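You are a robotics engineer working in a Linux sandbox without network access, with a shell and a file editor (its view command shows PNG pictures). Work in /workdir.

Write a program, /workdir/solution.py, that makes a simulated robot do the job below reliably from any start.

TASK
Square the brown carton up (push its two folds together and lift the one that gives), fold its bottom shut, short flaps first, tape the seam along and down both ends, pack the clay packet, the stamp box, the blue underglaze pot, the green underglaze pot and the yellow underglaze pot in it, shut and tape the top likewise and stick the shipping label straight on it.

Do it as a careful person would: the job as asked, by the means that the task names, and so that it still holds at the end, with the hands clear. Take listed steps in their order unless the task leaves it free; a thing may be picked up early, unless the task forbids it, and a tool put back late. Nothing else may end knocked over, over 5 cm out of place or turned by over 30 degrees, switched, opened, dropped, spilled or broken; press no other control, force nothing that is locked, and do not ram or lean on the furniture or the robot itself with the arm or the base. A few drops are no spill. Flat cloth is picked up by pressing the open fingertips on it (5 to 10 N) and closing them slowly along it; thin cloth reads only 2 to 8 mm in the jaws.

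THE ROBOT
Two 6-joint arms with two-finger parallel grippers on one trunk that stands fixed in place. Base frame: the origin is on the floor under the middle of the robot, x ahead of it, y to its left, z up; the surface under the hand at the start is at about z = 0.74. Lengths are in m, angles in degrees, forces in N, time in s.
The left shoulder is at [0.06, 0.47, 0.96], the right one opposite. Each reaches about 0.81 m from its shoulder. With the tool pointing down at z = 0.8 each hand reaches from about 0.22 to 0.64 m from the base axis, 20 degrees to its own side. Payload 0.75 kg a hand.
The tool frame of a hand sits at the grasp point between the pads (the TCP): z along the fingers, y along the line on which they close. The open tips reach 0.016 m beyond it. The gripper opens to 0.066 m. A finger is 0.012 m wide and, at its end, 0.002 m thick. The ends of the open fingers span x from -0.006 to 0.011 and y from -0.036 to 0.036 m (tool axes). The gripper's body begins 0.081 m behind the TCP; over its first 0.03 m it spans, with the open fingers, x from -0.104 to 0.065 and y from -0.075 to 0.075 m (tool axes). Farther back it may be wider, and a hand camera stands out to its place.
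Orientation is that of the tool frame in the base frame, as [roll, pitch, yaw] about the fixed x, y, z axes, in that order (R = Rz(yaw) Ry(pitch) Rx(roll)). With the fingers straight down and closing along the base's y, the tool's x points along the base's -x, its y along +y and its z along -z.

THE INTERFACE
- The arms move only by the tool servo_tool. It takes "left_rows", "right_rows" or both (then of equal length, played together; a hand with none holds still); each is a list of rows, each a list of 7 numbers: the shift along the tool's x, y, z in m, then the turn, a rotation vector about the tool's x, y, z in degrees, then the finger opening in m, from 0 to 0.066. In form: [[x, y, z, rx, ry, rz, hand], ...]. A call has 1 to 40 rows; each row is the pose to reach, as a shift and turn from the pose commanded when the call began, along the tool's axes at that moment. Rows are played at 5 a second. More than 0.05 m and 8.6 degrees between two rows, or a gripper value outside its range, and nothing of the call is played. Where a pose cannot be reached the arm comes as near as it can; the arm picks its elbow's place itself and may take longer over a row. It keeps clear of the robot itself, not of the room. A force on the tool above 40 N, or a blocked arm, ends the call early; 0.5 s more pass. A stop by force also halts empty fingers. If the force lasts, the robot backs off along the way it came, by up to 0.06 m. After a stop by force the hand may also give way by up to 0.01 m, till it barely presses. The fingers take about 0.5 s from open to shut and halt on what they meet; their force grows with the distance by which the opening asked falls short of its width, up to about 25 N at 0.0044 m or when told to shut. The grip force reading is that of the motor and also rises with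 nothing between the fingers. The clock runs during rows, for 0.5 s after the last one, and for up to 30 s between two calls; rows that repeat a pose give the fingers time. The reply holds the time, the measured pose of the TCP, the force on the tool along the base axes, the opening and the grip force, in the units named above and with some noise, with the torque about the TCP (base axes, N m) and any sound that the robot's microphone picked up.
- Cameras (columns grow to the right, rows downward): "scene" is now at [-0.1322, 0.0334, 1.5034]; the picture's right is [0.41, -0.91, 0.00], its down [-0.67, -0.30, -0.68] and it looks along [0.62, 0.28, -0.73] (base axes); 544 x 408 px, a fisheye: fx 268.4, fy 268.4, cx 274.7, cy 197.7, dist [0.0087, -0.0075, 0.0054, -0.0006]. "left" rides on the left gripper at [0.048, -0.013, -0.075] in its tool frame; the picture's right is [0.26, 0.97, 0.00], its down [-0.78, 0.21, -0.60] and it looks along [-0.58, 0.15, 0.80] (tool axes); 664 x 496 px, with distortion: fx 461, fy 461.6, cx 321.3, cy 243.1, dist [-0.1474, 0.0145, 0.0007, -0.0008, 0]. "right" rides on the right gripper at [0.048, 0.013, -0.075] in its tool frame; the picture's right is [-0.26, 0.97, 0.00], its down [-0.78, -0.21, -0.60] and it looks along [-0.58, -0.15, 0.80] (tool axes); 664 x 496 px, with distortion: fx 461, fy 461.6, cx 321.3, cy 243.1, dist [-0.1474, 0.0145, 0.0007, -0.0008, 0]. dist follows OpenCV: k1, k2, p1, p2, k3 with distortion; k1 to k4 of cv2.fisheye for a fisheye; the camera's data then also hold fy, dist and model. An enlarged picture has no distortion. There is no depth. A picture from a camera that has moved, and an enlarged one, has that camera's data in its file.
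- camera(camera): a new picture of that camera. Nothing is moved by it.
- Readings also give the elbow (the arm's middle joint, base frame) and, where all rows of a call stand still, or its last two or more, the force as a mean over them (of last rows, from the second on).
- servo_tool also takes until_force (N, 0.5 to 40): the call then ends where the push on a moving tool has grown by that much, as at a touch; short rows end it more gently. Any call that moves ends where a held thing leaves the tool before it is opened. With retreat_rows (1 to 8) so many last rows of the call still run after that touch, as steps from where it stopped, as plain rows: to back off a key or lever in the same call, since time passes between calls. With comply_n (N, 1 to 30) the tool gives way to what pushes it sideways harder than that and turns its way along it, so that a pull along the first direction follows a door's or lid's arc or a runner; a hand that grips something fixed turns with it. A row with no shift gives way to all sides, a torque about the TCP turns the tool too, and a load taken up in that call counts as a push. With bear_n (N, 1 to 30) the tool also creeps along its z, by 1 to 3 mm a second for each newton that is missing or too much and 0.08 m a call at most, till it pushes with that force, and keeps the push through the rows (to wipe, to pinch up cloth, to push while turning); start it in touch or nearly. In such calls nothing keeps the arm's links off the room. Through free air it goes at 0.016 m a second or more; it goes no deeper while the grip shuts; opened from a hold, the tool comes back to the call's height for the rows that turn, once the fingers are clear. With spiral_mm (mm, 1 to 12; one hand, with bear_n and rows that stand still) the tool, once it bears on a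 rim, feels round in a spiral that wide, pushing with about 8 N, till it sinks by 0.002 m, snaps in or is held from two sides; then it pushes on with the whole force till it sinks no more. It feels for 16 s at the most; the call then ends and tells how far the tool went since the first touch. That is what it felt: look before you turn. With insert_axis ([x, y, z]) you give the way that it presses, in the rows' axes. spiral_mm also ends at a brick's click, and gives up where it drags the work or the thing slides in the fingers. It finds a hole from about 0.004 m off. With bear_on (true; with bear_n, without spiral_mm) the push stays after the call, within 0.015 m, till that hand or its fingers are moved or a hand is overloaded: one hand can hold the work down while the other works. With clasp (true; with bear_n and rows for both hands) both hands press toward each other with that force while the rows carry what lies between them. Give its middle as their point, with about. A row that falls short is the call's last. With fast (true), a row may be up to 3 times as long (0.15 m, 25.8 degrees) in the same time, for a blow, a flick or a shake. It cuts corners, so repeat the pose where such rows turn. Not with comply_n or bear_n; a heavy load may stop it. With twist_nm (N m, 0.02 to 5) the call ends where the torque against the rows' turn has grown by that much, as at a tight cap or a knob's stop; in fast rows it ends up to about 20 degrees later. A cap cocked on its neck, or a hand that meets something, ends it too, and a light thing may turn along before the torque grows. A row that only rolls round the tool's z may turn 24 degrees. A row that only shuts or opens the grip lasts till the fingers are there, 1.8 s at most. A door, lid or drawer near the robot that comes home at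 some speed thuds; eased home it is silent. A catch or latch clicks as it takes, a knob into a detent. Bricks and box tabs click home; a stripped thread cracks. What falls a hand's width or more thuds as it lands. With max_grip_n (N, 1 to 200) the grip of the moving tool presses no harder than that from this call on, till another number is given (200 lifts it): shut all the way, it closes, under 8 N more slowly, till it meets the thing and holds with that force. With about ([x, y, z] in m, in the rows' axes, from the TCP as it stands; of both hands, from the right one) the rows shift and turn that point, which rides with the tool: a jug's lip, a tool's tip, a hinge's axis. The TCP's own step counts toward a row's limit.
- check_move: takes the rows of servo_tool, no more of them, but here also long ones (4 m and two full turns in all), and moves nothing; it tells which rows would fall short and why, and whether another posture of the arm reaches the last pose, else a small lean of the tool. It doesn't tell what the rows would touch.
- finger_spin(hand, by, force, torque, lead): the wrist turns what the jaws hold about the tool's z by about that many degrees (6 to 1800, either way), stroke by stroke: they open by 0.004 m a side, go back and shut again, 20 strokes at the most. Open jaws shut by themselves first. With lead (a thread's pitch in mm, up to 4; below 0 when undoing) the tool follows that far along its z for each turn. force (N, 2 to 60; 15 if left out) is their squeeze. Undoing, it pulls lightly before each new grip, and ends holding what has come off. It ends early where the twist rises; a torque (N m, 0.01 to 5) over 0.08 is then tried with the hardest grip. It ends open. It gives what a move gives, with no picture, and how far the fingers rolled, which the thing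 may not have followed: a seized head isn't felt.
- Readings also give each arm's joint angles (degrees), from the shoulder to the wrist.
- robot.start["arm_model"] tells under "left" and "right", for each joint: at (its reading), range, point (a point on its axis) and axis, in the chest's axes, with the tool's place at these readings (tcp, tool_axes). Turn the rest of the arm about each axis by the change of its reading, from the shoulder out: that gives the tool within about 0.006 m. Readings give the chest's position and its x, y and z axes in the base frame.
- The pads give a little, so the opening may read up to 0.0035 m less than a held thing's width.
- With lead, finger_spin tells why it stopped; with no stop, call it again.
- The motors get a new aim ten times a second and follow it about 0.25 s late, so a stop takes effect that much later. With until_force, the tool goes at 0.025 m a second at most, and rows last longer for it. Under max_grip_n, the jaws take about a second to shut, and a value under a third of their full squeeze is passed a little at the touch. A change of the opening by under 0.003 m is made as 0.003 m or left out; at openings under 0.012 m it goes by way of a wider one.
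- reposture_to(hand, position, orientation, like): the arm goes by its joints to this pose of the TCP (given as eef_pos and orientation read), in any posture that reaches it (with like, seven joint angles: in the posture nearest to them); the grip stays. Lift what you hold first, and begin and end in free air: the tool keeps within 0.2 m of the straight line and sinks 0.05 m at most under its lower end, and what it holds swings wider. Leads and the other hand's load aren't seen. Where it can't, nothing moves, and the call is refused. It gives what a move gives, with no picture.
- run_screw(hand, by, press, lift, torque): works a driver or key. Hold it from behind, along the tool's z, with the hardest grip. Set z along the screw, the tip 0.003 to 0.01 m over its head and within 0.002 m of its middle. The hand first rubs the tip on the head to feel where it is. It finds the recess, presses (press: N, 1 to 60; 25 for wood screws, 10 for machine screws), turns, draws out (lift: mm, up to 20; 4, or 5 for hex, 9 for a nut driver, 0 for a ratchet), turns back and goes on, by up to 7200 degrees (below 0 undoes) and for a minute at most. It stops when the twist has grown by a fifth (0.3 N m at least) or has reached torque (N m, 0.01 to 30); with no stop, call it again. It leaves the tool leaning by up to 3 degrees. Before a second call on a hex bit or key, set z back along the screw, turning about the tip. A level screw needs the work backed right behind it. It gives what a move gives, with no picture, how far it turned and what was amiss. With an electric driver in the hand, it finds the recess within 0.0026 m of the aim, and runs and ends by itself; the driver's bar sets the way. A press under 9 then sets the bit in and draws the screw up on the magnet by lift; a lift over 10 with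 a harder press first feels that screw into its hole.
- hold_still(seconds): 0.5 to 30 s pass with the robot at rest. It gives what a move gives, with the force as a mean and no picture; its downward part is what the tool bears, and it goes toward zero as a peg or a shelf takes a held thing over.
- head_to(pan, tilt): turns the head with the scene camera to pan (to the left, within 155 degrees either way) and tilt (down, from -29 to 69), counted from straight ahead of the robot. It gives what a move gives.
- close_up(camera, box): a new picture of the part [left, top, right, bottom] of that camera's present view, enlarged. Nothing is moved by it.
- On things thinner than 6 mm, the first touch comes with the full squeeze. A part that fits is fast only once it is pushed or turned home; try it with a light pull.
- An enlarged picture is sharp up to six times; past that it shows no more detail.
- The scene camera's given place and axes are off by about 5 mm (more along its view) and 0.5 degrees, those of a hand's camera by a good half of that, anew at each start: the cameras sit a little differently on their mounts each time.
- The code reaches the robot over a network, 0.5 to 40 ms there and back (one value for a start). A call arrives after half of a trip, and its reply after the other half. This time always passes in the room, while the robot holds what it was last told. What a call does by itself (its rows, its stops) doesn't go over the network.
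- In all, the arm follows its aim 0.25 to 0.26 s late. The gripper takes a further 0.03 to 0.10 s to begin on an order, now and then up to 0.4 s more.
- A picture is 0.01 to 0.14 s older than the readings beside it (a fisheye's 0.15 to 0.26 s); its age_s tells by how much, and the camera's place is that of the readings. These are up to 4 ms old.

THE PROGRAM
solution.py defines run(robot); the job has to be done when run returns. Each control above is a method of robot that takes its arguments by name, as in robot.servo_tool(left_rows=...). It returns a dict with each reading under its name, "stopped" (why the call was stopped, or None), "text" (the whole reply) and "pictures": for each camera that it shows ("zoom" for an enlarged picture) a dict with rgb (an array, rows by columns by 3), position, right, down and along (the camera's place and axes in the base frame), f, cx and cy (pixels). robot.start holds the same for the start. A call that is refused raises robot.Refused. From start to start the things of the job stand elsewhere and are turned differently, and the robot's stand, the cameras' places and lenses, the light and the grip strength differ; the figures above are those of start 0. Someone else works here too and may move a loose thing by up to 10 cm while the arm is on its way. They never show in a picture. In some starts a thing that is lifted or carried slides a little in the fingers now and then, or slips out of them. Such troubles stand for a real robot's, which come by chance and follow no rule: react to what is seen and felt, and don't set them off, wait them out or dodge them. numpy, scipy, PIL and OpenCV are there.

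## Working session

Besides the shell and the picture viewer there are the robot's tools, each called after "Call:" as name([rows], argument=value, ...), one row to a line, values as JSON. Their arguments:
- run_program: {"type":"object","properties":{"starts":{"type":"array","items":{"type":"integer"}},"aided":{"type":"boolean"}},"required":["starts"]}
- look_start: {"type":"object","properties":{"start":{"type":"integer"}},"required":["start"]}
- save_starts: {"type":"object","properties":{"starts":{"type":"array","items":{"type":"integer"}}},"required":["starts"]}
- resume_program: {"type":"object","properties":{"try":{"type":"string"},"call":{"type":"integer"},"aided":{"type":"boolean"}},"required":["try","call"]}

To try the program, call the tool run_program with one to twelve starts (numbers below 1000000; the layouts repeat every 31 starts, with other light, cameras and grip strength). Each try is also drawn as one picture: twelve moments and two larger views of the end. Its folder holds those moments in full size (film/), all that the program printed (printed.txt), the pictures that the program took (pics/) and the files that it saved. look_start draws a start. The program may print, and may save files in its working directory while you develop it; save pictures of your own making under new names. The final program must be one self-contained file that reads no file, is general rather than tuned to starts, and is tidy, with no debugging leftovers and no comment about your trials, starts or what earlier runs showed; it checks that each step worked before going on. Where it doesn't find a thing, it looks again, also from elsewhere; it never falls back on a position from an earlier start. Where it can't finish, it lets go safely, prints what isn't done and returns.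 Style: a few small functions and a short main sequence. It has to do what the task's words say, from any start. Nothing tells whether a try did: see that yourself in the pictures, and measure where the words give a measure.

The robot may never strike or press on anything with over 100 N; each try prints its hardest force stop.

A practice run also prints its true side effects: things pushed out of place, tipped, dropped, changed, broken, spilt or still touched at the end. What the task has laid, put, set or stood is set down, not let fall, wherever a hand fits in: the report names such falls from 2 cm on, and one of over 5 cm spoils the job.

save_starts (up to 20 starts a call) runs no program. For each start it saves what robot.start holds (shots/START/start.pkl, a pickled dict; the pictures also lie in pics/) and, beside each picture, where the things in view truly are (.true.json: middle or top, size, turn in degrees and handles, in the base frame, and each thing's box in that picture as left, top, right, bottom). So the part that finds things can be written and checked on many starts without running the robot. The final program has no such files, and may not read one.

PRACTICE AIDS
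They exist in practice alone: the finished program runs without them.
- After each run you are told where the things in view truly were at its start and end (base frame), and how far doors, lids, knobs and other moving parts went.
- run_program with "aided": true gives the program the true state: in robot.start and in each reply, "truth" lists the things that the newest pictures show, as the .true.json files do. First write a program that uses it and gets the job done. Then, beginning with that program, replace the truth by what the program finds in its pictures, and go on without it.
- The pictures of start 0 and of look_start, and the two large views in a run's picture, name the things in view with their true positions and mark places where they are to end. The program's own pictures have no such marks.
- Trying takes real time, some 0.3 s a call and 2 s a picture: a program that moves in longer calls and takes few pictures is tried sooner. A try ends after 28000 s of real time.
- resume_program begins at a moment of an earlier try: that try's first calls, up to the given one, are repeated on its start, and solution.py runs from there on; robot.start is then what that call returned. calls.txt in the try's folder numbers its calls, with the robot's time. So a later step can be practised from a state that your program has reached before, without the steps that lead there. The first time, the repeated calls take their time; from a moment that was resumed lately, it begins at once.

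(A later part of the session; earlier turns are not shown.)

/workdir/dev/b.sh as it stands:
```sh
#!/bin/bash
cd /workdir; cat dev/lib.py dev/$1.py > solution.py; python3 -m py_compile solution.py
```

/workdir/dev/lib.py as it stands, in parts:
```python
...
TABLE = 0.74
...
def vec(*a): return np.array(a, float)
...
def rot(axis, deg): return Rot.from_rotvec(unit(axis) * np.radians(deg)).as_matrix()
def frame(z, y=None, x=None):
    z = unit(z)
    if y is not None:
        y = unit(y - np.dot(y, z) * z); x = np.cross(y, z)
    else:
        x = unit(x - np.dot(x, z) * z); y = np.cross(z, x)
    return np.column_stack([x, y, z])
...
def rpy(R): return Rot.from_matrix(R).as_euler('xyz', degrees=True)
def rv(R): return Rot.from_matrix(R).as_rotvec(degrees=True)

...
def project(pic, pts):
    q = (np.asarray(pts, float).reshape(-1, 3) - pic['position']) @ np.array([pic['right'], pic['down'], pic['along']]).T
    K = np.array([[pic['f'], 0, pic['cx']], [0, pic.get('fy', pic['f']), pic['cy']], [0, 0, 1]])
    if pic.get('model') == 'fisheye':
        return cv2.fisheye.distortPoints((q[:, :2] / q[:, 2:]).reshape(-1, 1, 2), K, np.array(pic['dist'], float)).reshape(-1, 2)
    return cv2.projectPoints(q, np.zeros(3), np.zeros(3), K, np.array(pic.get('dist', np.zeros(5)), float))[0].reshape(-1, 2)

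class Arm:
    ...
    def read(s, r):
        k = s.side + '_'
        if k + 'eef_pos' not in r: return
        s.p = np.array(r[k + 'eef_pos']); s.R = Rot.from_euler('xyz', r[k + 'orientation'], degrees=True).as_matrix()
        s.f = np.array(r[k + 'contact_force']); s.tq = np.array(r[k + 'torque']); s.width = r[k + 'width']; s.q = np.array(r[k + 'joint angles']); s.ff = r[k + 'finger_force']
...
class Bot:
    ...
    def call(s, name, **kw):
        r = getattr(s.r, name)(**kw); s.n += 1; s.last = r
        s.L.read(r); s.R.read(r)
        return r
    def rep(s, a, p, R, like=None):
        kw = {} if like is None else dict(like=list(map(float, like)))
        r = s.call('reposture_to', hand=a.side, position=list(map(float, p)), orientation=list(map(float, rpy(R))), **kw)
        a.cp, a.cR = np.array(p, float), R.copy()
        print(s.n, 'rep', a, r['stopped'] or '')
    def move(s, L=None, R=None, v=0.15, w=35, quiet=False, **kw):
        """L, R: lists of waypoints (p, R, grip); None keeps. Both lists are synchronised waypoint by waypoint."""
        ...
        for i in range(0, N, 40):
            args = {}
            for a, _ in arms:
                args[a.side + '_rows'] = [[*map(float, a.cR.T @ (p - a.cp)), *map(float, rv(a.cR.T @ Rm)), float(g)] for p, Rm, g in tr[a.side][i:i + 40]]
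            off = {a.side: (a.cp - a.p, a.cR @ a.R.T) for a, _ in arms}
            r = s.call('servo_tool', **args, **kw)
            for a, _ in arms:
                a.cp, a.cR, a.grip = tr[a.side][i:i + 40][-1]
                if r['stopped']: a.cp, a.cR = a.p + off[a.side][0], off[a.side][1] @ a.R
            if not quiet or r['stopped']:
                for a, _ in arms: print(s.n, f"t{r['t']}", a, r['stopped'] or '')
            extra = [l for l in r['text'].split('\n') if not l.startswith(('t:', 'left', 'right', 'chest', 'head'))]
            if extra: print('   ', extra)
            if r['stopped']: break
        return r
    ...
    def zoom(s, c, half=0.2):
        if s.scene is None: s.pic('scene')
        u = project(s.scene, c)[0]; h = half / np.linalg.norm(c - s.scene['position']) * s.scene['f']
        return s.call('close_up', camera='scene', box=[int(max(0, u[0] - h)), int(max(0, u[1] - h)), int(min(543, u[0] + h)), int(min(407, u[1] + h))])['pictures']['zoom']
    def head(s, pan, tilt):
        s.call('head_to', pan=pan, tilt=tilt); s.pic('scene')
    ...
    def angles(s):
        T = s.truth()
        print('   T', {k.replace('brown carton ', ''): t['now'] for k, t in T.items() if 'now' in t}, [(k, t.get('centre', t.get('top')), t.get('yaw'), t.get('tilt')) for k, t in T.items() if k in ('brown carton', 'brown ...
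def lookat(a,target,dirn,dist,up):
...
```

View /workdir/tmp/m.png

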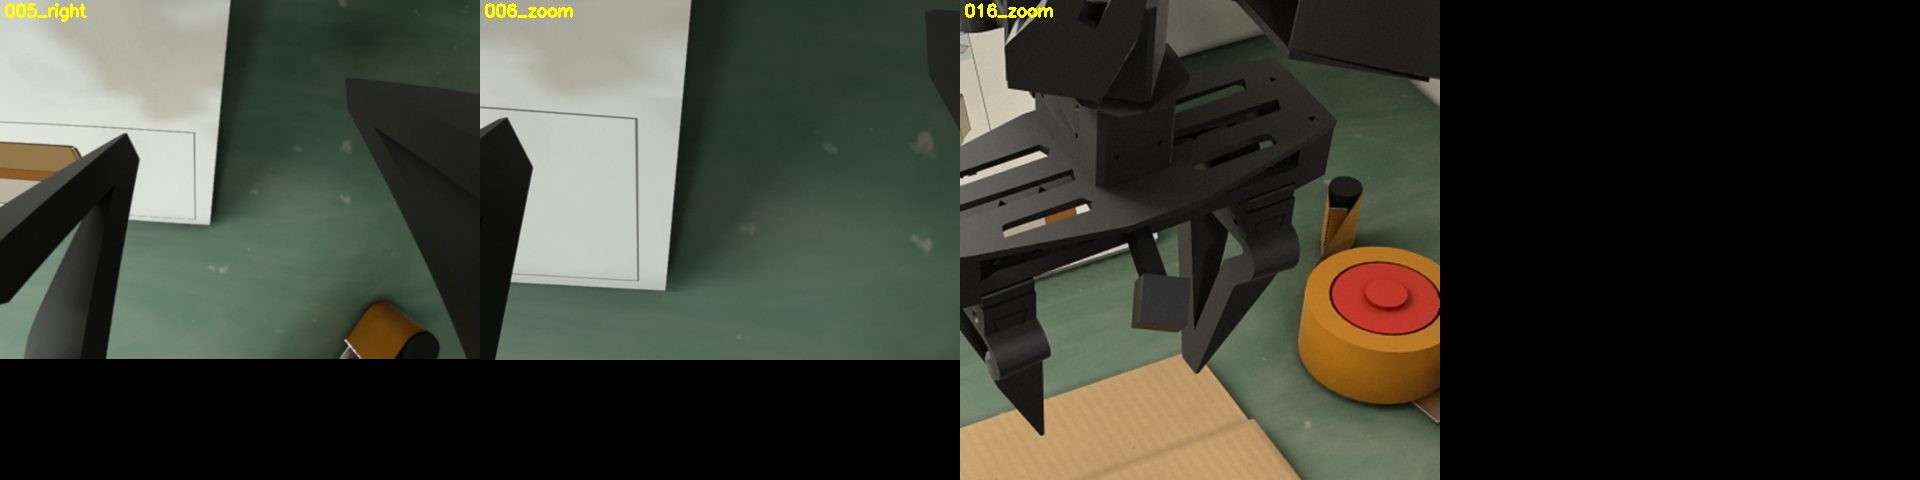

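```bash
cd /workdir; cat >> dev/lib.py <<'EOF'

SH = {'left': vec(.06, .47, .96), 'right': vec(.06, -.47, .96)}
UP, FORE, HAND, BEND = .3058, .3, .1997, 11.27
QLIM = np.array([[-175, 175], [-104, 70], [2, 178], [-175, 175], [-105, 126], [-175, 175]])
def fk(side, q):
    q = np.array(q, float)
    if len(q) == 7: q = q[[0, 1, 3, 4, 5, 6]]
    m = -1 if side == 'left' else 1
    A = rot(Z, m * q[0]); el = SH[side] + A @ rot(Y, q[1] + BEND) @ Z * UP
    B = A @ rot(Y, q[1] + q[2]); wr = el + B @ Z * FORE
    R = B @ rot(Z, m * q[3]) @ rot(Y, q[4]) @ rot(Z, m * q[5])
    return wr + R[:, 2] * HAND, R, el, wr
def ik(side, p, R):
    m = -1 if side == 'left' else 1
    w = p - R[:, 2] * HAND - SH[side]; d = np.linalg.norm(w)
    if d > UP + FORE - 1e-4: return []
    az = np.degrees(np.arctan2(w[1], w[0])); lean = np.degrees(np.arctan2(np.hypot(w[0], w[1]), w[2]))
    q2 = lean - np.degrees(np.arccos((UP**2 + d * d - FORE**2) / (2 * UP * d))) - BEND
    q23 = lean + np.degrees(np.arccos((FORE**2 + d * d - UP**2) / (2 * FORE * d)))
    M = (rot(Z, az) @ rot(Y, q23)).T @ R; out = []
    for s in (1, -1):
        q5 = s * np.degrees(np.arccos(np.clip(M[2, 2], -1, 1)))
        q4 = np.degrees(np.arctan2(s * M[1, 2], s * M[0, 2])); q6 = np.degrees(np.arctan2(s * M[2, 1], -s * M[2, 0]))
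        q = vec(m * az, q2, q23 - q2, m * q4, q5, m * q6)
        if np.all(q > QLIM[:, 0]) and np.all(q < QLIM[:, 1]): out.append(q)
    return out
LOG = open('log.txt', 'w') if __name__ != 'lib' else None
def print(*a):
    import builtins
    builtins.print(*a, file=LOG, flush=True)
EOF
python3 - <<'EOF'
import sys,glob; sys.path.insert(0,'/workdir/dev')
from lib import *
from scipy.optimize import least_squares
for i in range(0,31,2):
    s=pickle.load(open(f'/workdir/shots/{i}/start.pkl','rb'))
    out=[]
    for side in ('left','right'):
        p,R,el,wr=fk(side,s[side+'_joint angles'])
        if i==0: print(p-s[side+'_eef_pos'],rpy(R),s[side+'_orientation'],ik(side,p,R))
    for cam in ('left','right','scene'):
        pic=s['pictures'][cam]; H,W=pic['rgb'].shape[:2]
        T=json.load(open(f'/workdir/shots/{i}/pics/000_{cam}.true.json'))['things']
        P=[];B=[]
        for t in T:
            if 'box' in t and 'size' in t and t['name'] in('clay packet','stamp box','shipping label','brown carton') or ('pot' in t['name'] and 'box' in t):
                if 'box' not in t: continue
                b=t['box']
                if min(b)<2 or b[2]>W-3 or b[3]>H-3: continue
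                sz=np.array(t['size'])/2
                if 'pot' in t['name']: c=np.array([[sz[0]*np.cos(a),sz[0]*np.sin(a),z*sz[2]] for a in np.linspace(0,6.28,24) for z in(-1,1)])
                else: c=np.array([[x,y,z] for x in(-1,1) for y in(-1,1) for z in(-1,1)])*sz@rot(Z,t['yaw']).T
                P.append(c+t['centre']);B.append(b)
        if len(P)<2: continue
        def res(x):
            R=Rot.from_rotvec(x[:3],degrees=True).as_matrix()
            q=dict(pic,position=pic['position']+x[3:]/1000,right=R@pic['right'],down=R@pic['down'],along=R@pic['along'])
            r=[]
            for p,b in zip(P,B):
                u=project(q,p); r+=list(np.r_[u.min(0),u.max(0)]-b)
            return np.r_[r,x[3:]*0.05]
        o=least_squares(res,np.zeros(6))
        out.append(f"{cam} n{len(P)} rot{np.round(o.x[:3],1)} pos{np.round(o.x[3:])} r0 {np.abs(res(np.zeros(6))).mean():.1f} r {np.abs(o.fun).mean():.1f}")
    print(i,' | '.join(out))
EOF
```

```text
[-0.0001 -0.0004  0.0004] [179.4936  -1.2014 179.8197] [179.4, -1.2, 179.9] [array([27.4, 17.3, 81.6,  0.1, 82.4, 27.2])]
[ 0.0001 -0.0001 -0.    ] [-179.1088   -0.8098 -179.7047] [-179.1, -0.7, -179.7] [array([52.8, 21. , 68.7,  0.1, 91.5, 52.5])]
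0 left n3 rot[0.  2.7 1.9] pos[13.  4.  4.] r0 7.3 r 0.7 | scene n6 rot[-0.3  0.1 -0.1] pos[-5.  5. 12.] r0 0.5 r 0.4
2 left n7 rot[-23.7   1.5  -8.1] pos[  8. 171. -20.] r0 24.1 r 17.7 | scene n6 rot[0.1 0.1 0.2] pos[-0. -5. -0.] r0 0.6 r 0.4
4 left n2 rot[ 0.7 -0.3 -1.1] pos[-9.  7.  9.] r0 5.4 r 2.9 | right n2 rot[ 20.1 -31.8  -6.1] pos[-204. -102. -145.] r0 15.6 r 11.5 | scene n6 rot[-0.3  0.7  0.2] pos[8. 6. 2.] r0 1.0 r 0.4
6 left n4 rot[-2.   3.3  0.4] pos[ 8. -1.  1.] r0 13.6 r 0.6 | scene n6 rot[0.  0.5 0.3] pos[ 1. -3.  8.] r0 0.7 r 0.5
8 left n6 rot[-26.9   6.4  -7.2] pos[ 44. 158. -11.] r0 14.7 r 15.2 | right n2 rot[  2.8 -38.5  -3.3] pos[-286.  -37. -103.] r0 21.8 r 8.6 | scene n6 rot[ 0.3  0.5 -0.3] pos[0. 3. 3.] r0 1.2 r 0.3
10 left n2 rot[-8.3  2.6 -6. ] pos[-2. 80. 38.] r0 6.2 r 1.1 | scene n6 rot[-0.3 -0.2  0. ] pos[-6.  1. -1.] r0 0.6 r 0.5
12 left n5 rot[1.6 2.2 5. ] pos[  8. -23.   2.] r0 7.7 r 1.9 | scene n5 rot[-0.1 -0.2 -0.7] pos[-11.  -1.  -0.] r0 1.8 r 0.4
14 left n7 rot[-28.1   3.7  -4.6] pos[ 10. 209.  -5.] r0 18.6 r 13.8 | scene n6 rot[-0.8 -3.5 -1.1] pos[-57.   2. -18.] r0 3.0 r 1.1
16 left n4 rot[-1.5 -0.9 -3.9] pos[-21.   2.   7.] r0 17.1 r 5.9 | scene n6 rot[ 0.4 -0.4 -0.1] pos[ 3.  1. -4.] r0 1.5 r 0.3
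18 right n2 rot[26.   2.7 11. ] pos[  75. -205.  -84.] r0 10.0 r 8.8 | scene n6 rot[-0.5 -0.3 -0.1] pos[-5.  4.  6.] r0 0.9 r 0.4
20 left n3 rot[0.8 0.6 2.1] pos[ 7.  5. -4.] r0 9.0 r 0.4 | scene n6 rot[ 0.  -0.3  0.7] pos[ 4. -5. -4.] r0 1.0 r 0.4
22 left n3 rot[ 2.2 -2.8 -1.8] pos[-10. -17.  10.] r0 13.6 r 6.6 | right n4 rot[27.4 17.8 20.1] pos[ 159. -243.   13.] r0 31.9 r 14.4 | scene n6 rot[ 0.  -0.1 -0.3] pos[ 1.  1. -7.] r0 0.8 r 0.4
24 left n3 rot[-0.8 -1.7  4.4] pos[ 1. -8.  1.] r0 8.4 r 0.7 | scene n6 rot[ 0.6 -0.4  0. ] pos[-10. -14.  -5.] r0 1.1 r 0.5
26 left n5 rot[-26.    2.9  -6.5] pos[ 27. 153. -46.] r0 25.0 r 18.1 | scene n6 rot[ 0.3 -0.4  0.3] pos[-1. -3. -2.] r0 1.1 r 0.3
28 left n4 rot[ 1.5 -0.9  2.2] pos[  8. -10.   8.] r0 10.4 r 0.5 | scene n6 rot[-0.5 -0.1 -1.2] pos[-9. 18.  2.] r0 1.0 r 0.7
30 left n4 rot[-30.7   4.3  -6.5] pos[ 37. 214. -32.] r0 25.4 r 16.6 | right n3 rot[-20.1  -9.8  -7.1] pos[-70. 159.  24.] r0 29.2 r 15.4 | scene n6 rot[-0.4 -0.  -1. ] pos[-3. 12. -7.] r0 1.1 r 0.7
```

```bash
cd /workdir; cat > dev/e2.py <<'EOF'
def run(robot):
    b=Bot(robot); b.head(-10,50)
    C=vec(0.429,-0.042,TABLE); u=-Y   # u: left fold -> right fold
    A=C-u*0.113; B=C+u*0.262
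    e=np.radians(55)
    RL=frame(u*np.cos(e)-Z*np.sin(e),x=-X); RR=frame(-u*np.cos(e)-Z*np.sin(e),x=-X)
    tip=lambda p,R,g=0.0:(p-R[:,2]*0.016,R,g)
    b.rep(b.L,A+vec(0,.03,.2),RL); b.rep(b.R,B+vec(0,-.03,.2),RR)
    b.move(L=tip(A-u*.02+Z*.03,RL),R=tip(B+u*.025+Z*.03,RR))
    for z in (.015,.008,0.002,-.004):
        b.move(L=tip(A-u*.02+Z*z,RL),R=tip(B+u*.025+Z*z,RR),v=.03)
    b.zoom(C+u*.075,.27); b.angles()
    b.move(L=tip(A+Z*.002,RL),R=tip(B+u*.0+Z*.002,RR),v=.03)
    b.move(R=tip(B-u*.012+Z*.002,RR),v=.03);b.angles()
    b.zoom(C+u*.075,.27)
    P=C+u*.11
    for th in (8,16,30,50,70,90):
        t=np.radians(th)
        b.move(R=tip(P+(u*np.cos(t)+Z*np.sin(t))*.142+Z*.002,RR),v=.05); b.angles()
        if th in (16,50,90): b.zoom(C+u*.075+Z*.05,.27)
    b.move(R=tip(P+u*.13+Z*.17,RR),v=.08); b.angles()
    b.call('hold_still',seconds=3); b.angles()
    b.zoom(C+u*.075+Z*.05,.27)
EOF
dev/b.sh e2; cat > dev/l.sh <<'EOF'
#!/bin/bash
d=$(ls -td /workdir/runs/*/ | head -1); cat $d/log.txt | cut -c1-${1:-260}; tail -5 $d/printed.txt
EOF
chmod +x dev/l.sh
```

```text
(no output)
```

Call:
run_program(starts=[22], aided=true)

```text
start 22: the program ran to its end; ended at 26 s after 25 calls; force stops 1, the hardest at 40 N; side effects: none; picture: runs/006_start22/film.png
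truly, at the start (base frame, m): brown carton middle [0.429, -0.042, 0.742], turned -90.0 degrees; clay packet middle [0.393, 0.279, 0.759], turned 7.0 degrees; brown carton inside top [0.38, -0.042, 0.818], turned -90.0 degrees; stamp box middle [0.492, 0.137, 0.756], turned -51.0 degrees; blue underglaze pot middle [0.34, 0.128, 0.763], turned -78.0 degrees; green underglaze pot middle [0.501, 0.263, 0.763], turned 10.0 degrees; yellow underglaze pot middle [0.318, 0.215, 0.763], turned 116.0 degrees; shipping label middle [0.613, 0.182, 0.815], turned -79.0 degrees; brown carton left bottom flap middle [0.339, -0.007, 0.748], turned to 0.0 degrees (shut 90.0, open 0.0); brown carton front bottom flap middle [0.335, -0.042, 0.742], turned to 0.0 degrees (shut 90.0, open 0.0); label feeder middle [0.639, 0.186, 0.777], turned -79.0 degrees; brown carton left wall middle [0.429, -0.007, 0.748], turned to 2.0 degrees (shut 90.0, open 0.0); brown carton back bottom flap middle [0.335, -0.192, 0.751], turned to 0.0 degrees (shut 90.0, open 0.0); brown carton left top flap middle [0.519, -0.007, 0.748], turned to 0.0 degrees (shut 90.0, open 0.0); brown carton back wall middle [0.429, -0.192, 0.751], turned to 178.0 degrees (shut 90.0, open 0.0); middle mould piece middle [0.5, 0.579, 0.779], turned -85.0 degrees
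truly, at the end (base frame, m): brown carton middle [0.43, -0.039, 0.742], turned -90.0 degrees; clay packet middle [0.393, 0.279, 0.759], turned 7.0 degrees; brown carton inside top [0.38, -0.039, 0.818], turned -90.0 degrees; stamp box middle [0.492, 0.137, 0.756], turned -51.0 degrees; blue underglaze pot middle [0.34, 0.128, 0.763], turned -78.0 degrees; green underglaze pot middle [0.501, 0.263, 0.763], turned 10.0 degrees; yellow underglaze pot middle [0.318, 0.215, 0.763], turned 116.0 degrees; shipping label middle [0.613, 0.182, 0.815], turned -79.0 degrees; brown carton left wall middle [0.43, -0.004, 0.748], turned to 2.0 degrees (shut 90.0, open 0.0); brown carton left bottom flap middle [0.34, -0.004, 0.748], turned to 0.0 degrees (shut 90.0, open 0.0); brown carton left top flap middle [0.52, -0.004, 0.748], turned to 0.0 degrees (shut 90.0, open 0.0); brown carton front bottom flap middle [0.336, -0.039, 0.742], turned to 0.0 degrees (shut 90.0, open 0.0); brown carton front top flap middle [0.523, -0.039, 0.742], turned to 0.0 degrees (shut 90.0, open 0.0); brown carton right wall middle [0.429, -0.224, 0.744], turned to 2.0 degrees (shut 90.0, open 0.0); brown carton back wall middle [0.429, -0.189, 0.751], turned to 178.0 degrees (shut 90.0, open 0.0); brown carton right top flap middle [0.519, -0.224, 0.744], turned to -0.0 degrees (shut 90.0, open 0.0)
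truly, parts that move: brown carton left bottom flap turns from 90 (shut) to 0 (open) degrees: 0 at the start, 0 to 0 on the way, 0 at the end; brown carton front bottom flap turns from 90 (shut) to 0 (open) degrees: 0 at the start, 0 to 0 on the way, 0 at the end; brown carton left wall turns from 90 (shut) to 0 (open) degrees: 2 at the start, 2 to 2 on the way, 2 at the end; brown carton back bottom flap turns from 90 (shut) to 0 (open) degrees: 0 at the start, 0 to 0 on the way, 0 at the end; brown carton left top flap turns from 90 (shut) to 0 (open) degrees: 0 at the start, 0 to 0 on the way, 0 at the end; brown carton back wall turns from 90 (shut) to 0 (open) degrees: 178 at the start, 178 to 178 on the way, 178 at the end; brown carton front top flap turns from 90 (shut) to 0 (open) degrees: 0 at the start, 0 to 0 on the way, 0 at the end; brown carton back top flap turns from 90 (shut) to 0 (open) degrees: 0 at the start, 0 to 0 on the way, 0 at the end
```

```bash
cd /workdir; dev/m.py - 3 500; dev/l.sh
```

```text
/workdir/runs/006_start22 6
3 rep L p[0.4263 0.1054 0.9306] e[-2.7  4.4 -9.4] r[ 0.9  1.  -0.1] f[-3.3  1.9  0.5] w0.0659 q[34. 23. 90. 36. 53. 16.] 
4 rep R p[ 0.4267 -0.3334  0.9299] e[ -2.3   0.6 -10.1] r[-0.4  1.7  0.4] f[5.6 1.6 0.1] w0.0659 q[  4.  11. 109.  39.  66. -15.] 
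5 t6.5 L p[0.4275 0.1034 0.7791] e[-1.5  3.2 -4. ] r[0.7 0.7 0.4] f[-0.4  0.5  1.5] w0.0000 q[34. 39. 96. 52. 36. -6.] 
5 t6.5 R p[ 0.4261 -0.3364  0.7807] e[-2.9  1.8 -2.4] r[-0.2  0.6  0.3] f[0.2 0.4 2.2] w0.0000 q[  3.  29. 116.  52.  47. -38.] 
6 t7.6 L p[0.426  0.1039 0.762 ] e[-3.   3.7 -6.1] r[0.7 0.8 0.2] f[0.  1.3 1.5] w0.0000 q[35. 41. 96. 54. 35. -9.] 
6 t7.6 R p[ 0.4242 -0.3371  0.7651] e[-4.8  1.1 -3. ] r[-0.2  0.9  0.2] f[-1.6  0.   2.6] w0.0000 q[  3.  32. 116.  53.  45. -40.] 
7 t8.5 L p[0.4262 0.1039 0.7578] e[-2.8  3.7 -3.3] r[0.6 0.7 0.2] f[-4.4  5.6  8.5] w0.0000 q[ 34.  42.  96.  55.  35. -10.] 
7 t8.5 R p[ 0.4237 -0.3373  0.7589] e[-5.3  0.9 -2.2] r[-0.2  1.   0.1] f[-3.7  0.   6.5] w0.0000 q[  3.  33. 116.  54.  45. -41.] 
8 t9.3 L p[0.4266 0.1037 0.7576] e[-2.4  3.5  2.5] r[ 0.3  0.6 -0. ] f[-7.5  9.7 16.5] w0.0000 q[ 34.  42.  96.  56.  35. -11.] 
8 t9.3 R p[ 0.4259 -0.3369  0.7582] e[-3.1  1.3  3.1] r[-0.1  0.4 -0.1] f[-8.7 -0.4 17.2] w0.0000 q[  3.  33. 116.  55.  44. -42.] 
9 t10.2 L p[0.4263 0.104  0.7578] e[-2.4  3.5  2.5] r[ 0.3  0.6 -0. ] f[-0.1  0.1  2.5] w0.0000 q[ 34.  42.  96.  56.  36. -11.] stopped in row 1 (right hand): the force on the tool passed its limit at 40 N (the readings are from after the stop); the commanded
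9 t10.2 R p[ 0.4266 -0.3345  0.7568] e[-3.1  1.3  3.1] r[-0.1  0.4 -0.1] f[-0.4 -0.4 -0.6] w0.0000 q[  3.  33. 116.  56.  44. -43.] stopped in row 1 (right hand): the force on the tool passed its limit at 40 N (the readings are from after the stop); the comman
    ['stops so far: 1, the hardest at 40 N', 'stopped in row 1 (right hand): the force on the tool passed its limit at 40 N (the readings are from after the stop); the commanded pose is now the measured one']
   T {'left wall': 2.0, 'left bottom flap': 0.0, 'right bottom flap': -0.0, 'back wall': 178.0, 'left top flap': 0.0, 'front bottom flap': 0.0, 'back top flap': 0.0} [('brown carton', [0.429, -0.042, 0.742], -90.0, 0), ('brown carton inside', [0.38, -0.042, 0.
11 t11.6 L p[0.4265 0.0868 0.759 ] e[-2.5  6.6  3.9] r[0.7 0.4 0.2] f[-4.   3.5  2.7] w0.0000 q[36. 43. 93. 54. 35. -6.] 
11 t11.6 R p[ 0.425  -0.3167  0.7558] e[-4.  -3.5  0.7] r[-0.1  0.7 -0.4] f[-1.2 -0.1  0.7] w0.0000 q[  6.  33. 116.  57.  43. -40.] 
    ['stops so far: 1, the hardest at 40 N']
12 t12.5 R p[ 0.4245 -0.305   0.7564] e[-4.5 -3.8  1.3] r[-0.2  0.7 -0.5] f[-3.3 -0.6  1.8] w0.0000 q[  8.  33. 116.  58.  42. -39.] 
    ['stops so far: 1, the hardest at 40 N']
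   T {'left wall': 2.0, 'back wall': 178.0, 'right bottom flap': -0.0, 'left bottom flap': 0.0, 'left top flap': 0.0, 'back bottom flap': 0.0, 'back top flap': 0.0, 'front bottom flap': 0.0} [('brown carton', [0.429, -0.04, 0.742], -90.0, 0), ('brown carton in
14 t13.5 R p[ 0.4243 -0.3047  0.7688] e[-4.7 -2.9 -6.1] r[-0.3  1.4 -0.7] f[ 2.  -0.3 -4.1] w0.0000 q[  8.  32. 116.  55.  44. -36.] 
    ['stops so far: 1, the hardest at 40 N']
   T {'left wall': 2.0, 'back wall': 178.0, 'right bottom flap': -0.0, 'left bottom flap': 0.0, 'left top flap': 0.0, 'back bottom flap': 0.0, 'back top flap': 0.0, 'front bottom flap': 0.0} [('brown carton', [0.43, -0.039, 0.745], -90.0, 2), ('brown carton in
15 t14.4 R p[ 0.4243 -0.3016  0.7886] e[-4.7 -3.9 -5.6] r[-0.5  1.5 -0.6] f[ 0.7  0.1 -3.3] w0.0000 q[  8.  28. 116.  53.  45. -32.] 
    ['stops so far: 1, the hardest at 40 N']
   T {'left wall': 2.0, 'back wall': 178.0, 'left bottom flap': 0.0, 'right bottom flap': -0.0, 'left top flap': 0.0, 'back bottom flap': 0.0, 'front bottom flap': 0.0, 'back top flap': 0.0} [('brown carton', [0.43, -0.039, 0.742], -90.0, 0), ('brown carton in
17 t15.8 R p[ 0.4226 -0.2891  0.8191] e[-6.4 -4.9 -7. ] r[-0.6  1.9 -0.6] f[ 0.  -0.4 -3.4] w0.0000 q[ 10.  24. 115.  49.  48. -25.] 
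    ['stops so far: 1, the hardest at 40 N']
   T {'left wall': 2.0, 'left bottom flap': 0.0, 'back wall': 178.0, 'left top flap': 0.0, 'right bottom flap': -0.0, 'back bottom flap': 0.0, 'front bottom flap': 0.0, 'back top flap': 0.0} [('brown carton', [0.43, -0.039, 0.742], -90.0, 0), ('brown carton in
18 t17.4 R p[ 0.4241 -0.2569  0.8558] e[-4.9 -4.4 -8.1] r[-0.8  1.9 -0.6] f[-0.2 -0.8 -2.2] w0.0000 q[ 15.  20. 112.  46.  50. -15.] 
    ['stops so far: 1, the hardest at 40 N']
   T {'left wall': 2.0, 'left bottom flap': 0.0, 'back wall': 178.0, 'left top flap': 0.0, 'right bottom flap': -0.0, 'front bottom flap': 0.0, 'back bottom flap': 0.0, 'back top flap': 0.0} [('brown carton', [0.43, -0.039, 0.742], -90.0, 0), ('brown carton in
20 t18.9 R p[ 0.4251 -0.2142  0.8783] e[ -3.9  -4.5 -10.2] r[-1.   2.  -0.5] f[ 0.5 -1.  -3.2] w0.0000 q[ 21.  20. 107.  44.  50.  -6.] 
    ['stops so far: 1, the hardest at 40 N']
   T {'left wall': 2.0, 'left bottom flap': 0.0, 'left top flap': 0.0, 'back wall': 178.0, 'front bottom flap': 0.0, 'front top flap': 0.0, 'back bottom flap': 0.0, 'back top flap': 0.0} [('brown carton', [0.43, -0.039, 0.742], -90.0, 0), ('brown carton inside
21 t20.5 R p[ 0.4267 -0.1663  0.8956] e[-2.3 -5.1 -1.5] r[-0.7  1.  -0.4] f[-3.3 -2.5 -0.4] w0.0000 q[ 27.  21. 102.  42.  49.   3.] 
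    ['stops so far: 1, the hardest at 40 N']
   T {'left wall': 2.0, 'left bottom flap': 0.0, 'left top flap': 0.0, 'back wall': 178.0, 'front bottom flap': 0.0, 'front top flap': 0.0, 'back top flap': 0.0, 'back bottom flap': 0.0} [('brown carton', [0.43, -0.039, 0.742], -90.0, 0), ('brown carton inside
23 t22.9 R p[ 0.4281 -0.2897  0.9183] e[-0.9  1.5 -4.8] r[-0.5  1.4 -0.5] f[ 4.8  1.4 -1.3] w0.0000 q[ 10.  12. 109.  40.  60. -10.] 
    ['stops so far: 1, the hardest at 40 N']
   T {'left wall': 2.0, 'left bottom flap': 0.0, 'left top flap': 0.0, 'front bottom flap': 0.0, 'front top flap': 0.0, 'back wall': 178.0, 'right bottom flap': -0.0, 'back top flap': 0.0} [('brown carton', [0.43, -0.039, 0.742], -90.0, 0), ('brown carton insi
   T {'left wall': 2.0, 'left bottom flap': 0.0, 'left top flap': 0.0, 'front bottom flap': 0.0, 'front top flap': 0.0, 'back wall': 178.0, 'right bottom flap': -0.0, 'back top flap': 0.0} [('brown carton', [0.43, -0.039, 0.742], -90.0, 0), ('brown carton insi
```

View /workdir/tmp/m.png

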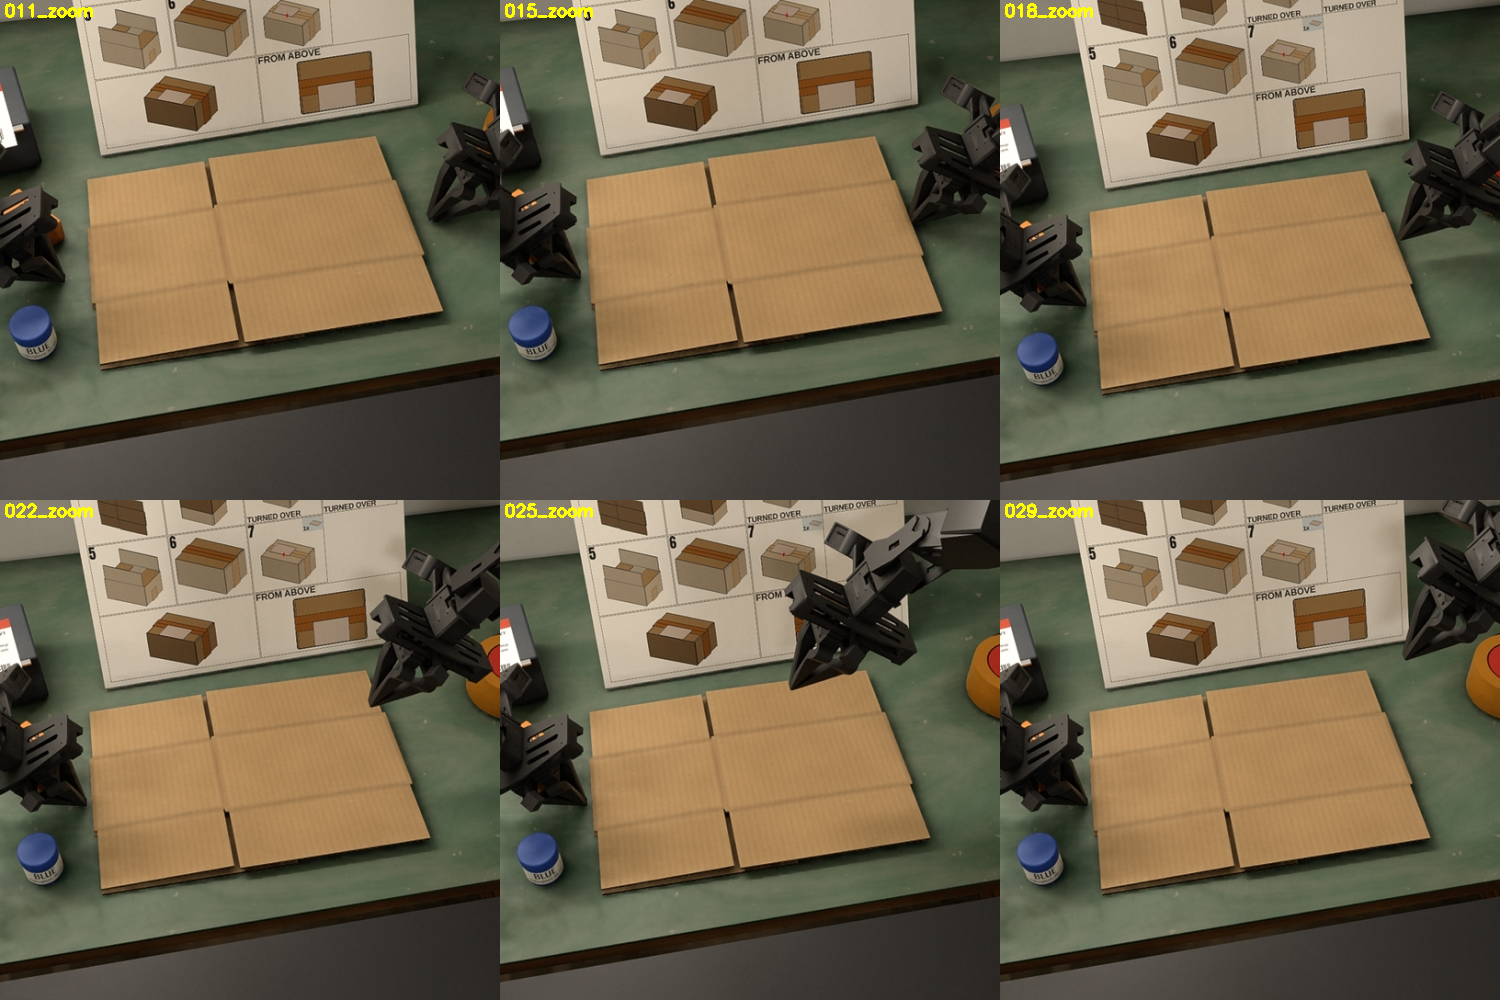

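```bash
cd /workdir; python3 - <<'EOF'
s=open('dev/lib.py').read()
s=s.replace("if r['stopped']: a.cp, a.cR = a.p + off[a.side][0], off[a.side][1] @ a.R","if r['stopped']: a.cp, a.cR = a.p.copy(), a.R.copy()")
s=s.replace("""for a, _ in arms: print(s.n, f"t{r['t']}", a, r['stopped'] or '')""","""print(s.n, *[a for a, _ in arms])""")
s=s.replace("'chest', 'head'))]","'chest', 'head', 'stops so far'))]")
s=s.replace("""return f"{s.side[0].upper()} p{s.p} e{np.round((s.p-s.cp)*1000,1)} r{np.round(rv(s.R@s.cR.T),1)} f{s.f} w{s.width:.4f} q{np.round(s.q[[0,1,3,4,5,6]])}\"""",
"""j=lambda v:','.join(str(int(round(x))) for x in v)
        return f"{s.side[0].upper()} p{j(s.p*1000)} e{j((s.p-s.cp)*1000)} r{j(rv(s.R@s.cR.T))} f{j(s.f)} w{s.width*1000:.1f} q{j(s.q[[0,1,3,4,5,6]])} |\"""")
s=s.replace("""print('   T', {k.replace('brown carton ', ''): t['now'] for k, t in T.items() if 'now' in t}, [(k, t.get('centre', t.get('top')), t.get('yaw'), t.get('tilt')) for k, t in T.items() if k in ('brown carton', 'brown carton inside')])""",
"""print('   T', ' '.join(sorted(''.join(w[0] for w in k.split()[2:4])+'='+str(round(t['now'])) for k, t in T.items() if 'now' in t)), *[(t.get('centre', t.get('top')), t.get('yaw'), t.get('tilt')) for k, t in T.items() if k in ('brown carton', 'brown carton inside')])""")
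open('dev/lib.py','w').write(s)
EOF
cat > dev/e2.py <<'EOF'
def run(robot):
    b=Bot(robot); b.head(-10,50)
    C=vec(0.429,-0.042,TABLE); u=-Y   # u: left fold -> right fold
    A=C-u*0.113; B=C+u*0.262
    e=np.radians(55)
    RL=frame(u*np.cos(e)-Z*np.sin(e),x=-X); RR=frame(-u*np.cos(e)-Z*np.sin(e),x=-X)
    tip=lambda p,R,g=0.0:(p-R[:,2]*0.016,R,g)
    b.rep(b.L,A+vec(0,.03,.2),RL); b.rep(b.R,B+vec(0,-.03,.2),RR)
    b.move(L=tip(A-u*.02+Z*.03,RL),R=tip(B+u*.025+Z*.03,RR))
    b.move(L=tip(A-u*.02+Z*.009,RL),R=tip(B+u*.025+Z*.009,RR),v=.03)
    b.move(L=tip(A+u*.005+Z*.008,RL),R=tip(B+u*.0+Z*.008,RR),v=.03)
    for d in (.012,.02,.026):
        b.move(R=tip(B-u*d+Z*.008,RR),v=.03);b.angles()
    b.zoom(C+u*.075,.27)
    P=C+u*.11
    for th in (5,10,16,30,50,70,90):
        t=np.radians(th)
        b.move(R=tip(P+(u*np.cos(t)+Z*np.sin(t))*.152-u*0.026+Z*.006,RR),v=.05); b.angles()
        if th in (16,50,90): b.zoom(C+u*.075+Z*.05,.27)
    b.move(R=tip(P+u*.13+Z*.17,RR),v=.08); b.angles()
    b.call('hold_still',seconds=3); b.angles()
    b.zoom(C+u*.075+Z*.05,.27)
EOF
dev/b.sh e2
```

```text
(no output)
```

Call:
run_program(starts=[22], aided=true)

```text
start 22: the program ran to its end; ended at 29 s after 24 calls; force stops 0; side effects: carton is still touched; picture: runs/007_start22/film.png
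truly, at the start (base frame, m): brown carton middle [0.429, -0.042, 0.742], turned -90.0 degrees; clay packet middle [0.393, 0.279, 0.759], turned 7.0 degrees; brown carton inside top [0.38, -0.042, 0.818], turned -90.0 degrees; stamp box middle [0.492, 0.137, 0.756], turned -51.0 degrees; blue underglaze pot middle [0.34, 0.128, 0.763], turned -78.0 degrees; green underglaze pot middle [0.501, 0.263, 0.763], turned 10.0 degrees; yellow underglaze pot middle [0.318, 0.215, 0.763], turned 116.0 degrees; shipping label middle [0.613, 0.182, 0.815], turned -79.0 degrees; brown carton left bottom flap middle [0.339, -0.007, 0.748], turned to 0.0 degrees (shut 90.0, open 0.0); brown carton front bottom flap middle [0.335, -0.042, 0.742], turned to 0.0 degrees (shut 90.0, open 0.0); label feeder middle [0.639, 0.186, 0.777], turned -79.0 degrees; brown carton left wall middle [0.429, -0.007, 0.748], turned to 2.0 degrees (shut 90.0, open 0.0); brown carton back bottom flap middle [0.335, -0.192, 0.751], turned to 0.0 degrees (shut 90.0, open 0.0); brown carton left top flap middle [0.519, -0.007, 0.748], turned to 0.0 degrees (shut 90.0, open 0.0); brown carton back wall middle [0.429, -0.192, 0.751], turned to 178.0 degrees (shut 90.0, open 0.0); middle mould piece middle [0.5, 0.579, 0.779], turned -85.0 degrees
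truly, at the end (base frame, m): brown carton middle [0.453, -0.014, 0.742], turned -87.0 degrees; clay packet middle [0.393, 0.279, 0.759], turned 7.0 degrees; brown carton inside top [0.404, -0.017, 0.818], turned -87.0 degrees; stamp box middle [0.513, 0.146, 0.756], turned -48.0 degrees; blue underglaze pot middle [0.34, 0.128, 0.763], turned -78.0 degrees; green underglaze pot middle [0.501, 0.263, 0.763], turned 10.0 degrees; yellow underglaze pot middle [0.318, 0.215, 0.763], turned 116.0 degrees; shipping label middle [0.613, 0.182, 0.815], turned -79.0 degrees; brown carton left wall middle [0.451, 0.021, 0.748], turned to 2.0 degrees (shut 90.0, open 0.0); brown carton left top flap middle [0.541, 0.025, 0.748], turned to 0.2 degrees (shut 90.0, open 0.0); brown carton left bottom flap middle [0.362, 0.017, 0.748], turned to 0.2 degrees (shut 90.0, open 0.0); brown carton front top flap middle [0.547, -0.009, 0.742], turned to 0.0 degrees (shut 90.0, open 0.0); brown carton front bottom flap middle [0.359, -0.019, 0.742], turned to 0.0 degrees (shut 90.0, open 0.0); brown carton right wall middle [0.462, -0.199, 0.744], turned to 2.0 degrees (shut 90.0, open 0.0); brown carton right bottom flap middle [0.372, -0.203, 0.744], turned to -0.0 degrees (shut 90.0, open 0.0); label feeder middle [0.639, 0.186, 0.777], turned -79.0 degrees
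truly, parts that move: brown carton left bottom flap turns from 90 (shut) to 0 (open) degrees: 0 at the start, 0 to 0.2 on the way, 0.2 at the end; brown carton front bottom flap turns from 90 (shut) to 0 (open) degrees: 0 at the start, 0 to 0 on the way, 0 at the end; brown carton left wall turns from 90 (shut) to 0 (open) degrees: 2 at the start, 2 to 2 on the way, 2 at the end; brown carton back bottom flap turns from 90 (shut) to 0 (open) degrees: 0 at the start, 0 to 0.4 on the way, 0.4 at the end; brown carton left top flap turns from 90 (shut) to 0 (open) degrees: 0 at the start, 0 to 0.2 on the way, 0.2 at the end; brown carton back wall turns from 90 (shut) to 0 (open) degrees: 178 at the start, 178 to 178 on the way, 178 at the end; brown carton front top flap turns from 90 (shut) to 0 (open) degrees: 0 at the start, 0 to 0 on the way, 0 at the end; brown carton back top flap turns from 90 (shut) to 0 (open) degrees: 0 at the start, 0 to 0 on the way, 0 at the end
```

```bash
cd /workdir; dev/m.py - 3 450; dev/l.sh
```

```text
/workdir/runs/007_start22 6
3 rep L p426,106,930 e-3,5,-10 r1,1,0 f-4,3,0 w65.9 q34,23,90,36,53,17 | 
4 rep R p427,-334,929 e-2,0,-11 r0,2,0 f4,1,-1 w65.9 q4,10,110,39,65,-15 | 
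5 L p427,104,779 e-2,3,-4 r1,1,0 f0,1,2 w0.0 q35,39,96,52,36,-6 | R p426,-336,781 e-3,2,-2 r0,0,1 f1,0,2 w0.0 q3,29,116,52,47,-38 |
6 L p426,104,758 e-3,4,-4 r1,1,0 f-4,5,7 w0.0 q35,42,96,55,35,-10 | R p424,-337,759 e-5,1,-3 r0,1,0 f-3,0,4 w0.0 q3,33,116,54,45,-41 |
7 L p435,92,758 e6,17,-3 r1,1,1 f-7,9,7 w0.0 q35,43,92,53,35,-5 | R p423,-316,756 e-6,-3,-5 r0,1,0 f-2,-1,2 w0.0 q6,33,116,56,43,-40 |
8 R p424,-305,756 e-6,-4,-5 r0,1,0 f-4,-2,2 w0.0 q8,33,116,57,42,-39 |
   T bb=0 bt=0 bw=178 fb=0 ft=0 lb=0 lt=0 lw=2 ([0.429, -0.041, 0.742], -90.0, 0) ([0.38, -0.041, 0.818], -90.0, None)
9 R p424,-298,757 e-5,-4,-5 r0,1,0 f-3,0,1 w0.0 q9,34,115,57,42,-38 |
   T bb=0 bt=0 bw=178 fb=0 ft=0 lb=0 lt=0 lw=2 ([0.43, -0.033, 0.742], -90.0, 0) ([0.38, -0.033, 0.818], -90.0, None)
10 R p424,-291,756 e-5,-4,-5 r0,1,0 f-2,-2,2 w0.0 q10,34,115,58,42,-38 |
   T bb=0 bt=0 bw=178 fb=0 ft=0 lb=0 lt=0 lw=2 ([0.43, -0.027, 0.742], -90.0, 0) ([0.38, -0.027, 0.818], -90.0, None)
12 R p422,-291,759 e-7,-5,-14 r-1,2,0 f1,-1,-4 w0.0 q10,33,115,56,42,-36 |
   T bb=0 bw=178 fb=0 ft=0 lb=0 lt=0 lw=2 rb=0 ([0.43, -0.027, 0.742], -91.0, 0) ([0.38, -0.026, 0.819], -91.0, None)
13 R p424,-291,771 e-5,-6,-14 r-1,2,0 f1,-1,-4 w0.0 q10,31,115,55,43,-33 |
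   T bb=0 bw=178 fb=0 ft=0 lb=0 lt=0 lw=2 rb=0 ([0.431, -0.027, 0.746], -90.0, 2) ([0.381, -0.023, 0.823], -90.0, None)
14 R p426,-291,788 e-3,-10,-13 r-1,1,-1 f2,-4,-3 w0.0 q10,29,115,53,44,-30 |
   T bb=0 bw=178 fb=0 ft=0 lb=0 lt=0 lw=2 rb=0 ([0.432, -0.028, 0.751], -90.0, 5) ([0.383, -0.021, 0.828], -90.0, None)
16 R p429,-288,818 e0,-21,-17 r-1,2,-2 f-1,-8,-4 w0.0 q11,24,114,49,46,-23 |
   T bb=0 bw=178 fb=0 ft=0 lb=0 lt=0 lw=2 rb=0 ([0.434, -0.027, 0.761], -90.0, 10) ([0.384, -0.013, 0.836], -90.0, None)
17 R p444,-275,862 e15,-42,-14 r-2,1,-4 f-1,-18,3 w0.0 q13,20,110,44,49,-12 |
   T bb=0 bw=178 fb=0 ft=0 lb=0 lt=0 lw=2 rb=0 ([0.44, -0.02, 0.774], -88.0, 17) ([0.39, 0.001, 0.847], -88.0, None)
19 R p460,-258,885 e0,0,0 r0,0,0 f2,0,1 w0.0 q15,19,106,41,50,-4 |
    ['stopped in row 6 (right hand): the arm was blocked; the commanded pose is now the measured one']
   T bb=0 bw=178 fb=0 ft=0 lb=0 lt=0 lw=2 rb=0 ([0.453, -0.012, 0.743], -87.0, 1) ([0.403, -0.014, 0.82], -87.0, None)
20 R p428,-142,908 e-1,-7,-3 r0,0,0 f-4,-3,0 w0.0 q30,21,98,40,49,7 |
   T bb=0 bw=178 fb=0 ft=0 lb=0 lt=0 lw=2 rb=0 ([0.453, -0.013, 0.742], -87.0, 0) ([0.403, -0.016, 0.818], -87.0, None)
22 R p429,-291,918 e0,0,-6 r0,1,0 f5,1,-2 w0.0 q10,12,110,41,59,-12 |
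   T bw=178 fb=0 ft=0 lb=0 lt=0 lw=2 rb=0 ([0.453, -0.014, 0.742], -87.0, 0) ([0.404, -0.016, 0.818], -87.0, None)
   T bw=178 fb=0 ft=0 lb=0 lt=0 lw=2 rb=0 ([0.453, -0.014, 0.742], -87.0, 0) ([0.404, -0.017, 0.818], -87.0, None)
```

View /workdir/tmp/m.png

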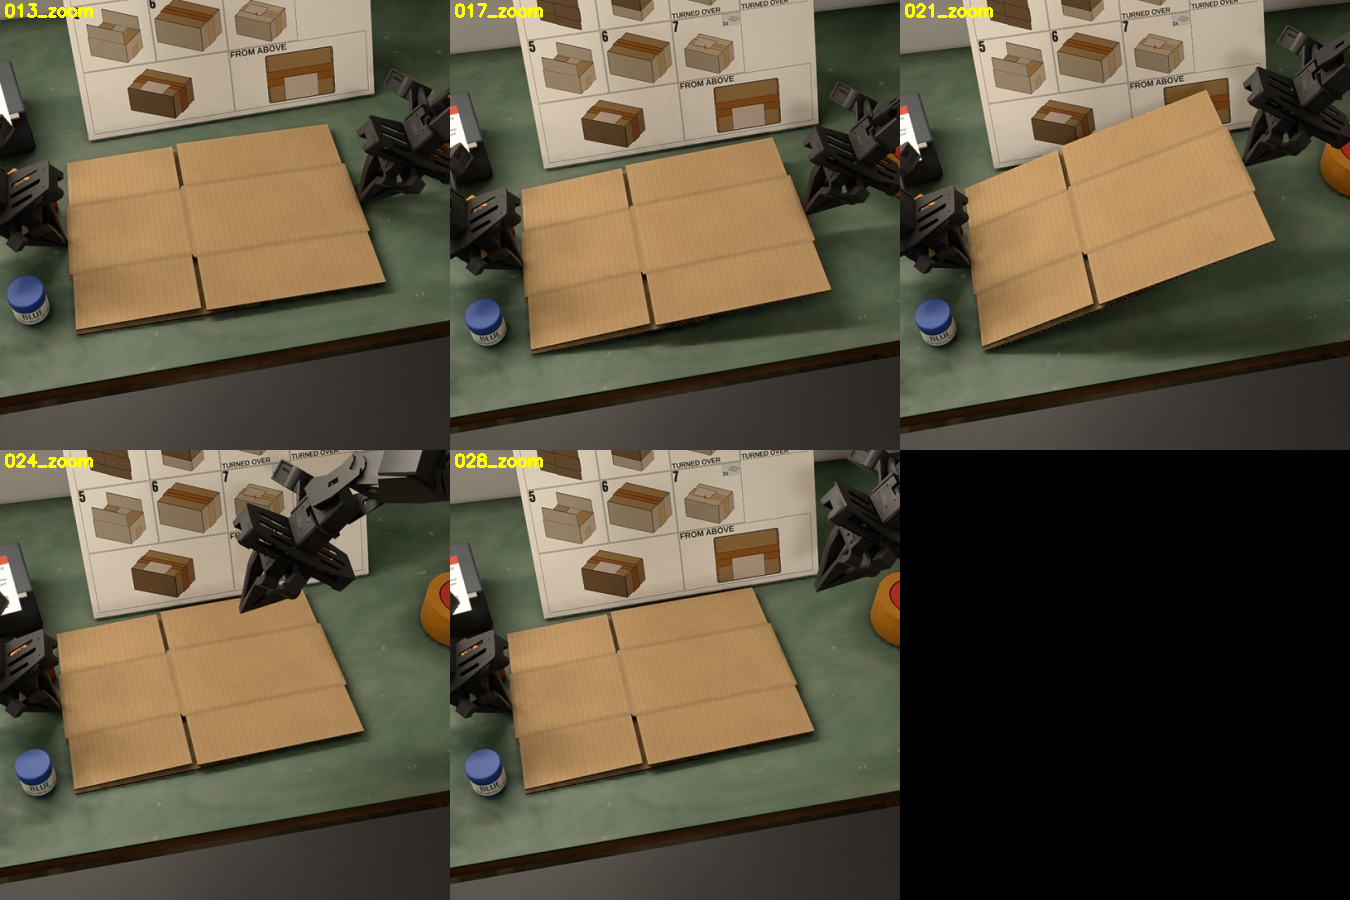

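```bash
cd /workdir; cat > dev/e2.py <<'EOF'
def run(robot):
    b=Bot(robot); b.head(-10,50)
    C=vec(0.429,-0.042,TABLE); u=-Y   # u: left fold -> right fold
    A=C-u*0.113; B=C+u*0.262
    e=np.radians(62)
    RL=frame(u*np.cos(e)-Z*np.sin(e),x=-X); RR=frame(-u*np.cos(e)-Z*np.sin(e),x=-X)
    tip=lambda p,R,g=0.0:(p-R[:,2]*0.016,R,g)
    b.rep(b.L,A+vec(0,.03,.2),RL); b.rep(b.R,B+vec(0,-.03,.2),RR)
    b.move(L=tip(A-u*.02+Z*.03,RL),R=tip(B+u*.025+Z*.03,RR))
    b.move(L=tip(A-u*.02+Z*.012,RL),R=tip(B+u*.025+Z*.011,RR),v=.03)
    b.move(L=tip(A+u*.008+Z*.012,RL),R=tip(B-u*.008+Z*.011,RR),v=.03)
    b.zoom(A-X*.06,.07); b.zoom(B-X*.06,.07)
    for f in (8,15,22,30):
        b.move(L=[(None,)]*10,R=[(None,)]*10,clasp=True,bear_n=f); b.angles(); print(b.last['text'][-300:] if f==8 else '')
    b.zoom(C+u*.075,.27)
    for th in (5,10,20):
        b.move(L=(None,),R=(b.R.cp+Z*.02,),v=.02,clasp=True,bear_n=30); b.angles()
    b.zoom(C+u*.075+Z*.05,.27)
    b.zoom(A-X*.06,.07); b.zoom(B-X*.06+Z*.04,.07)
EOF
dev/b.sh e2
```

```text
(no output)
```

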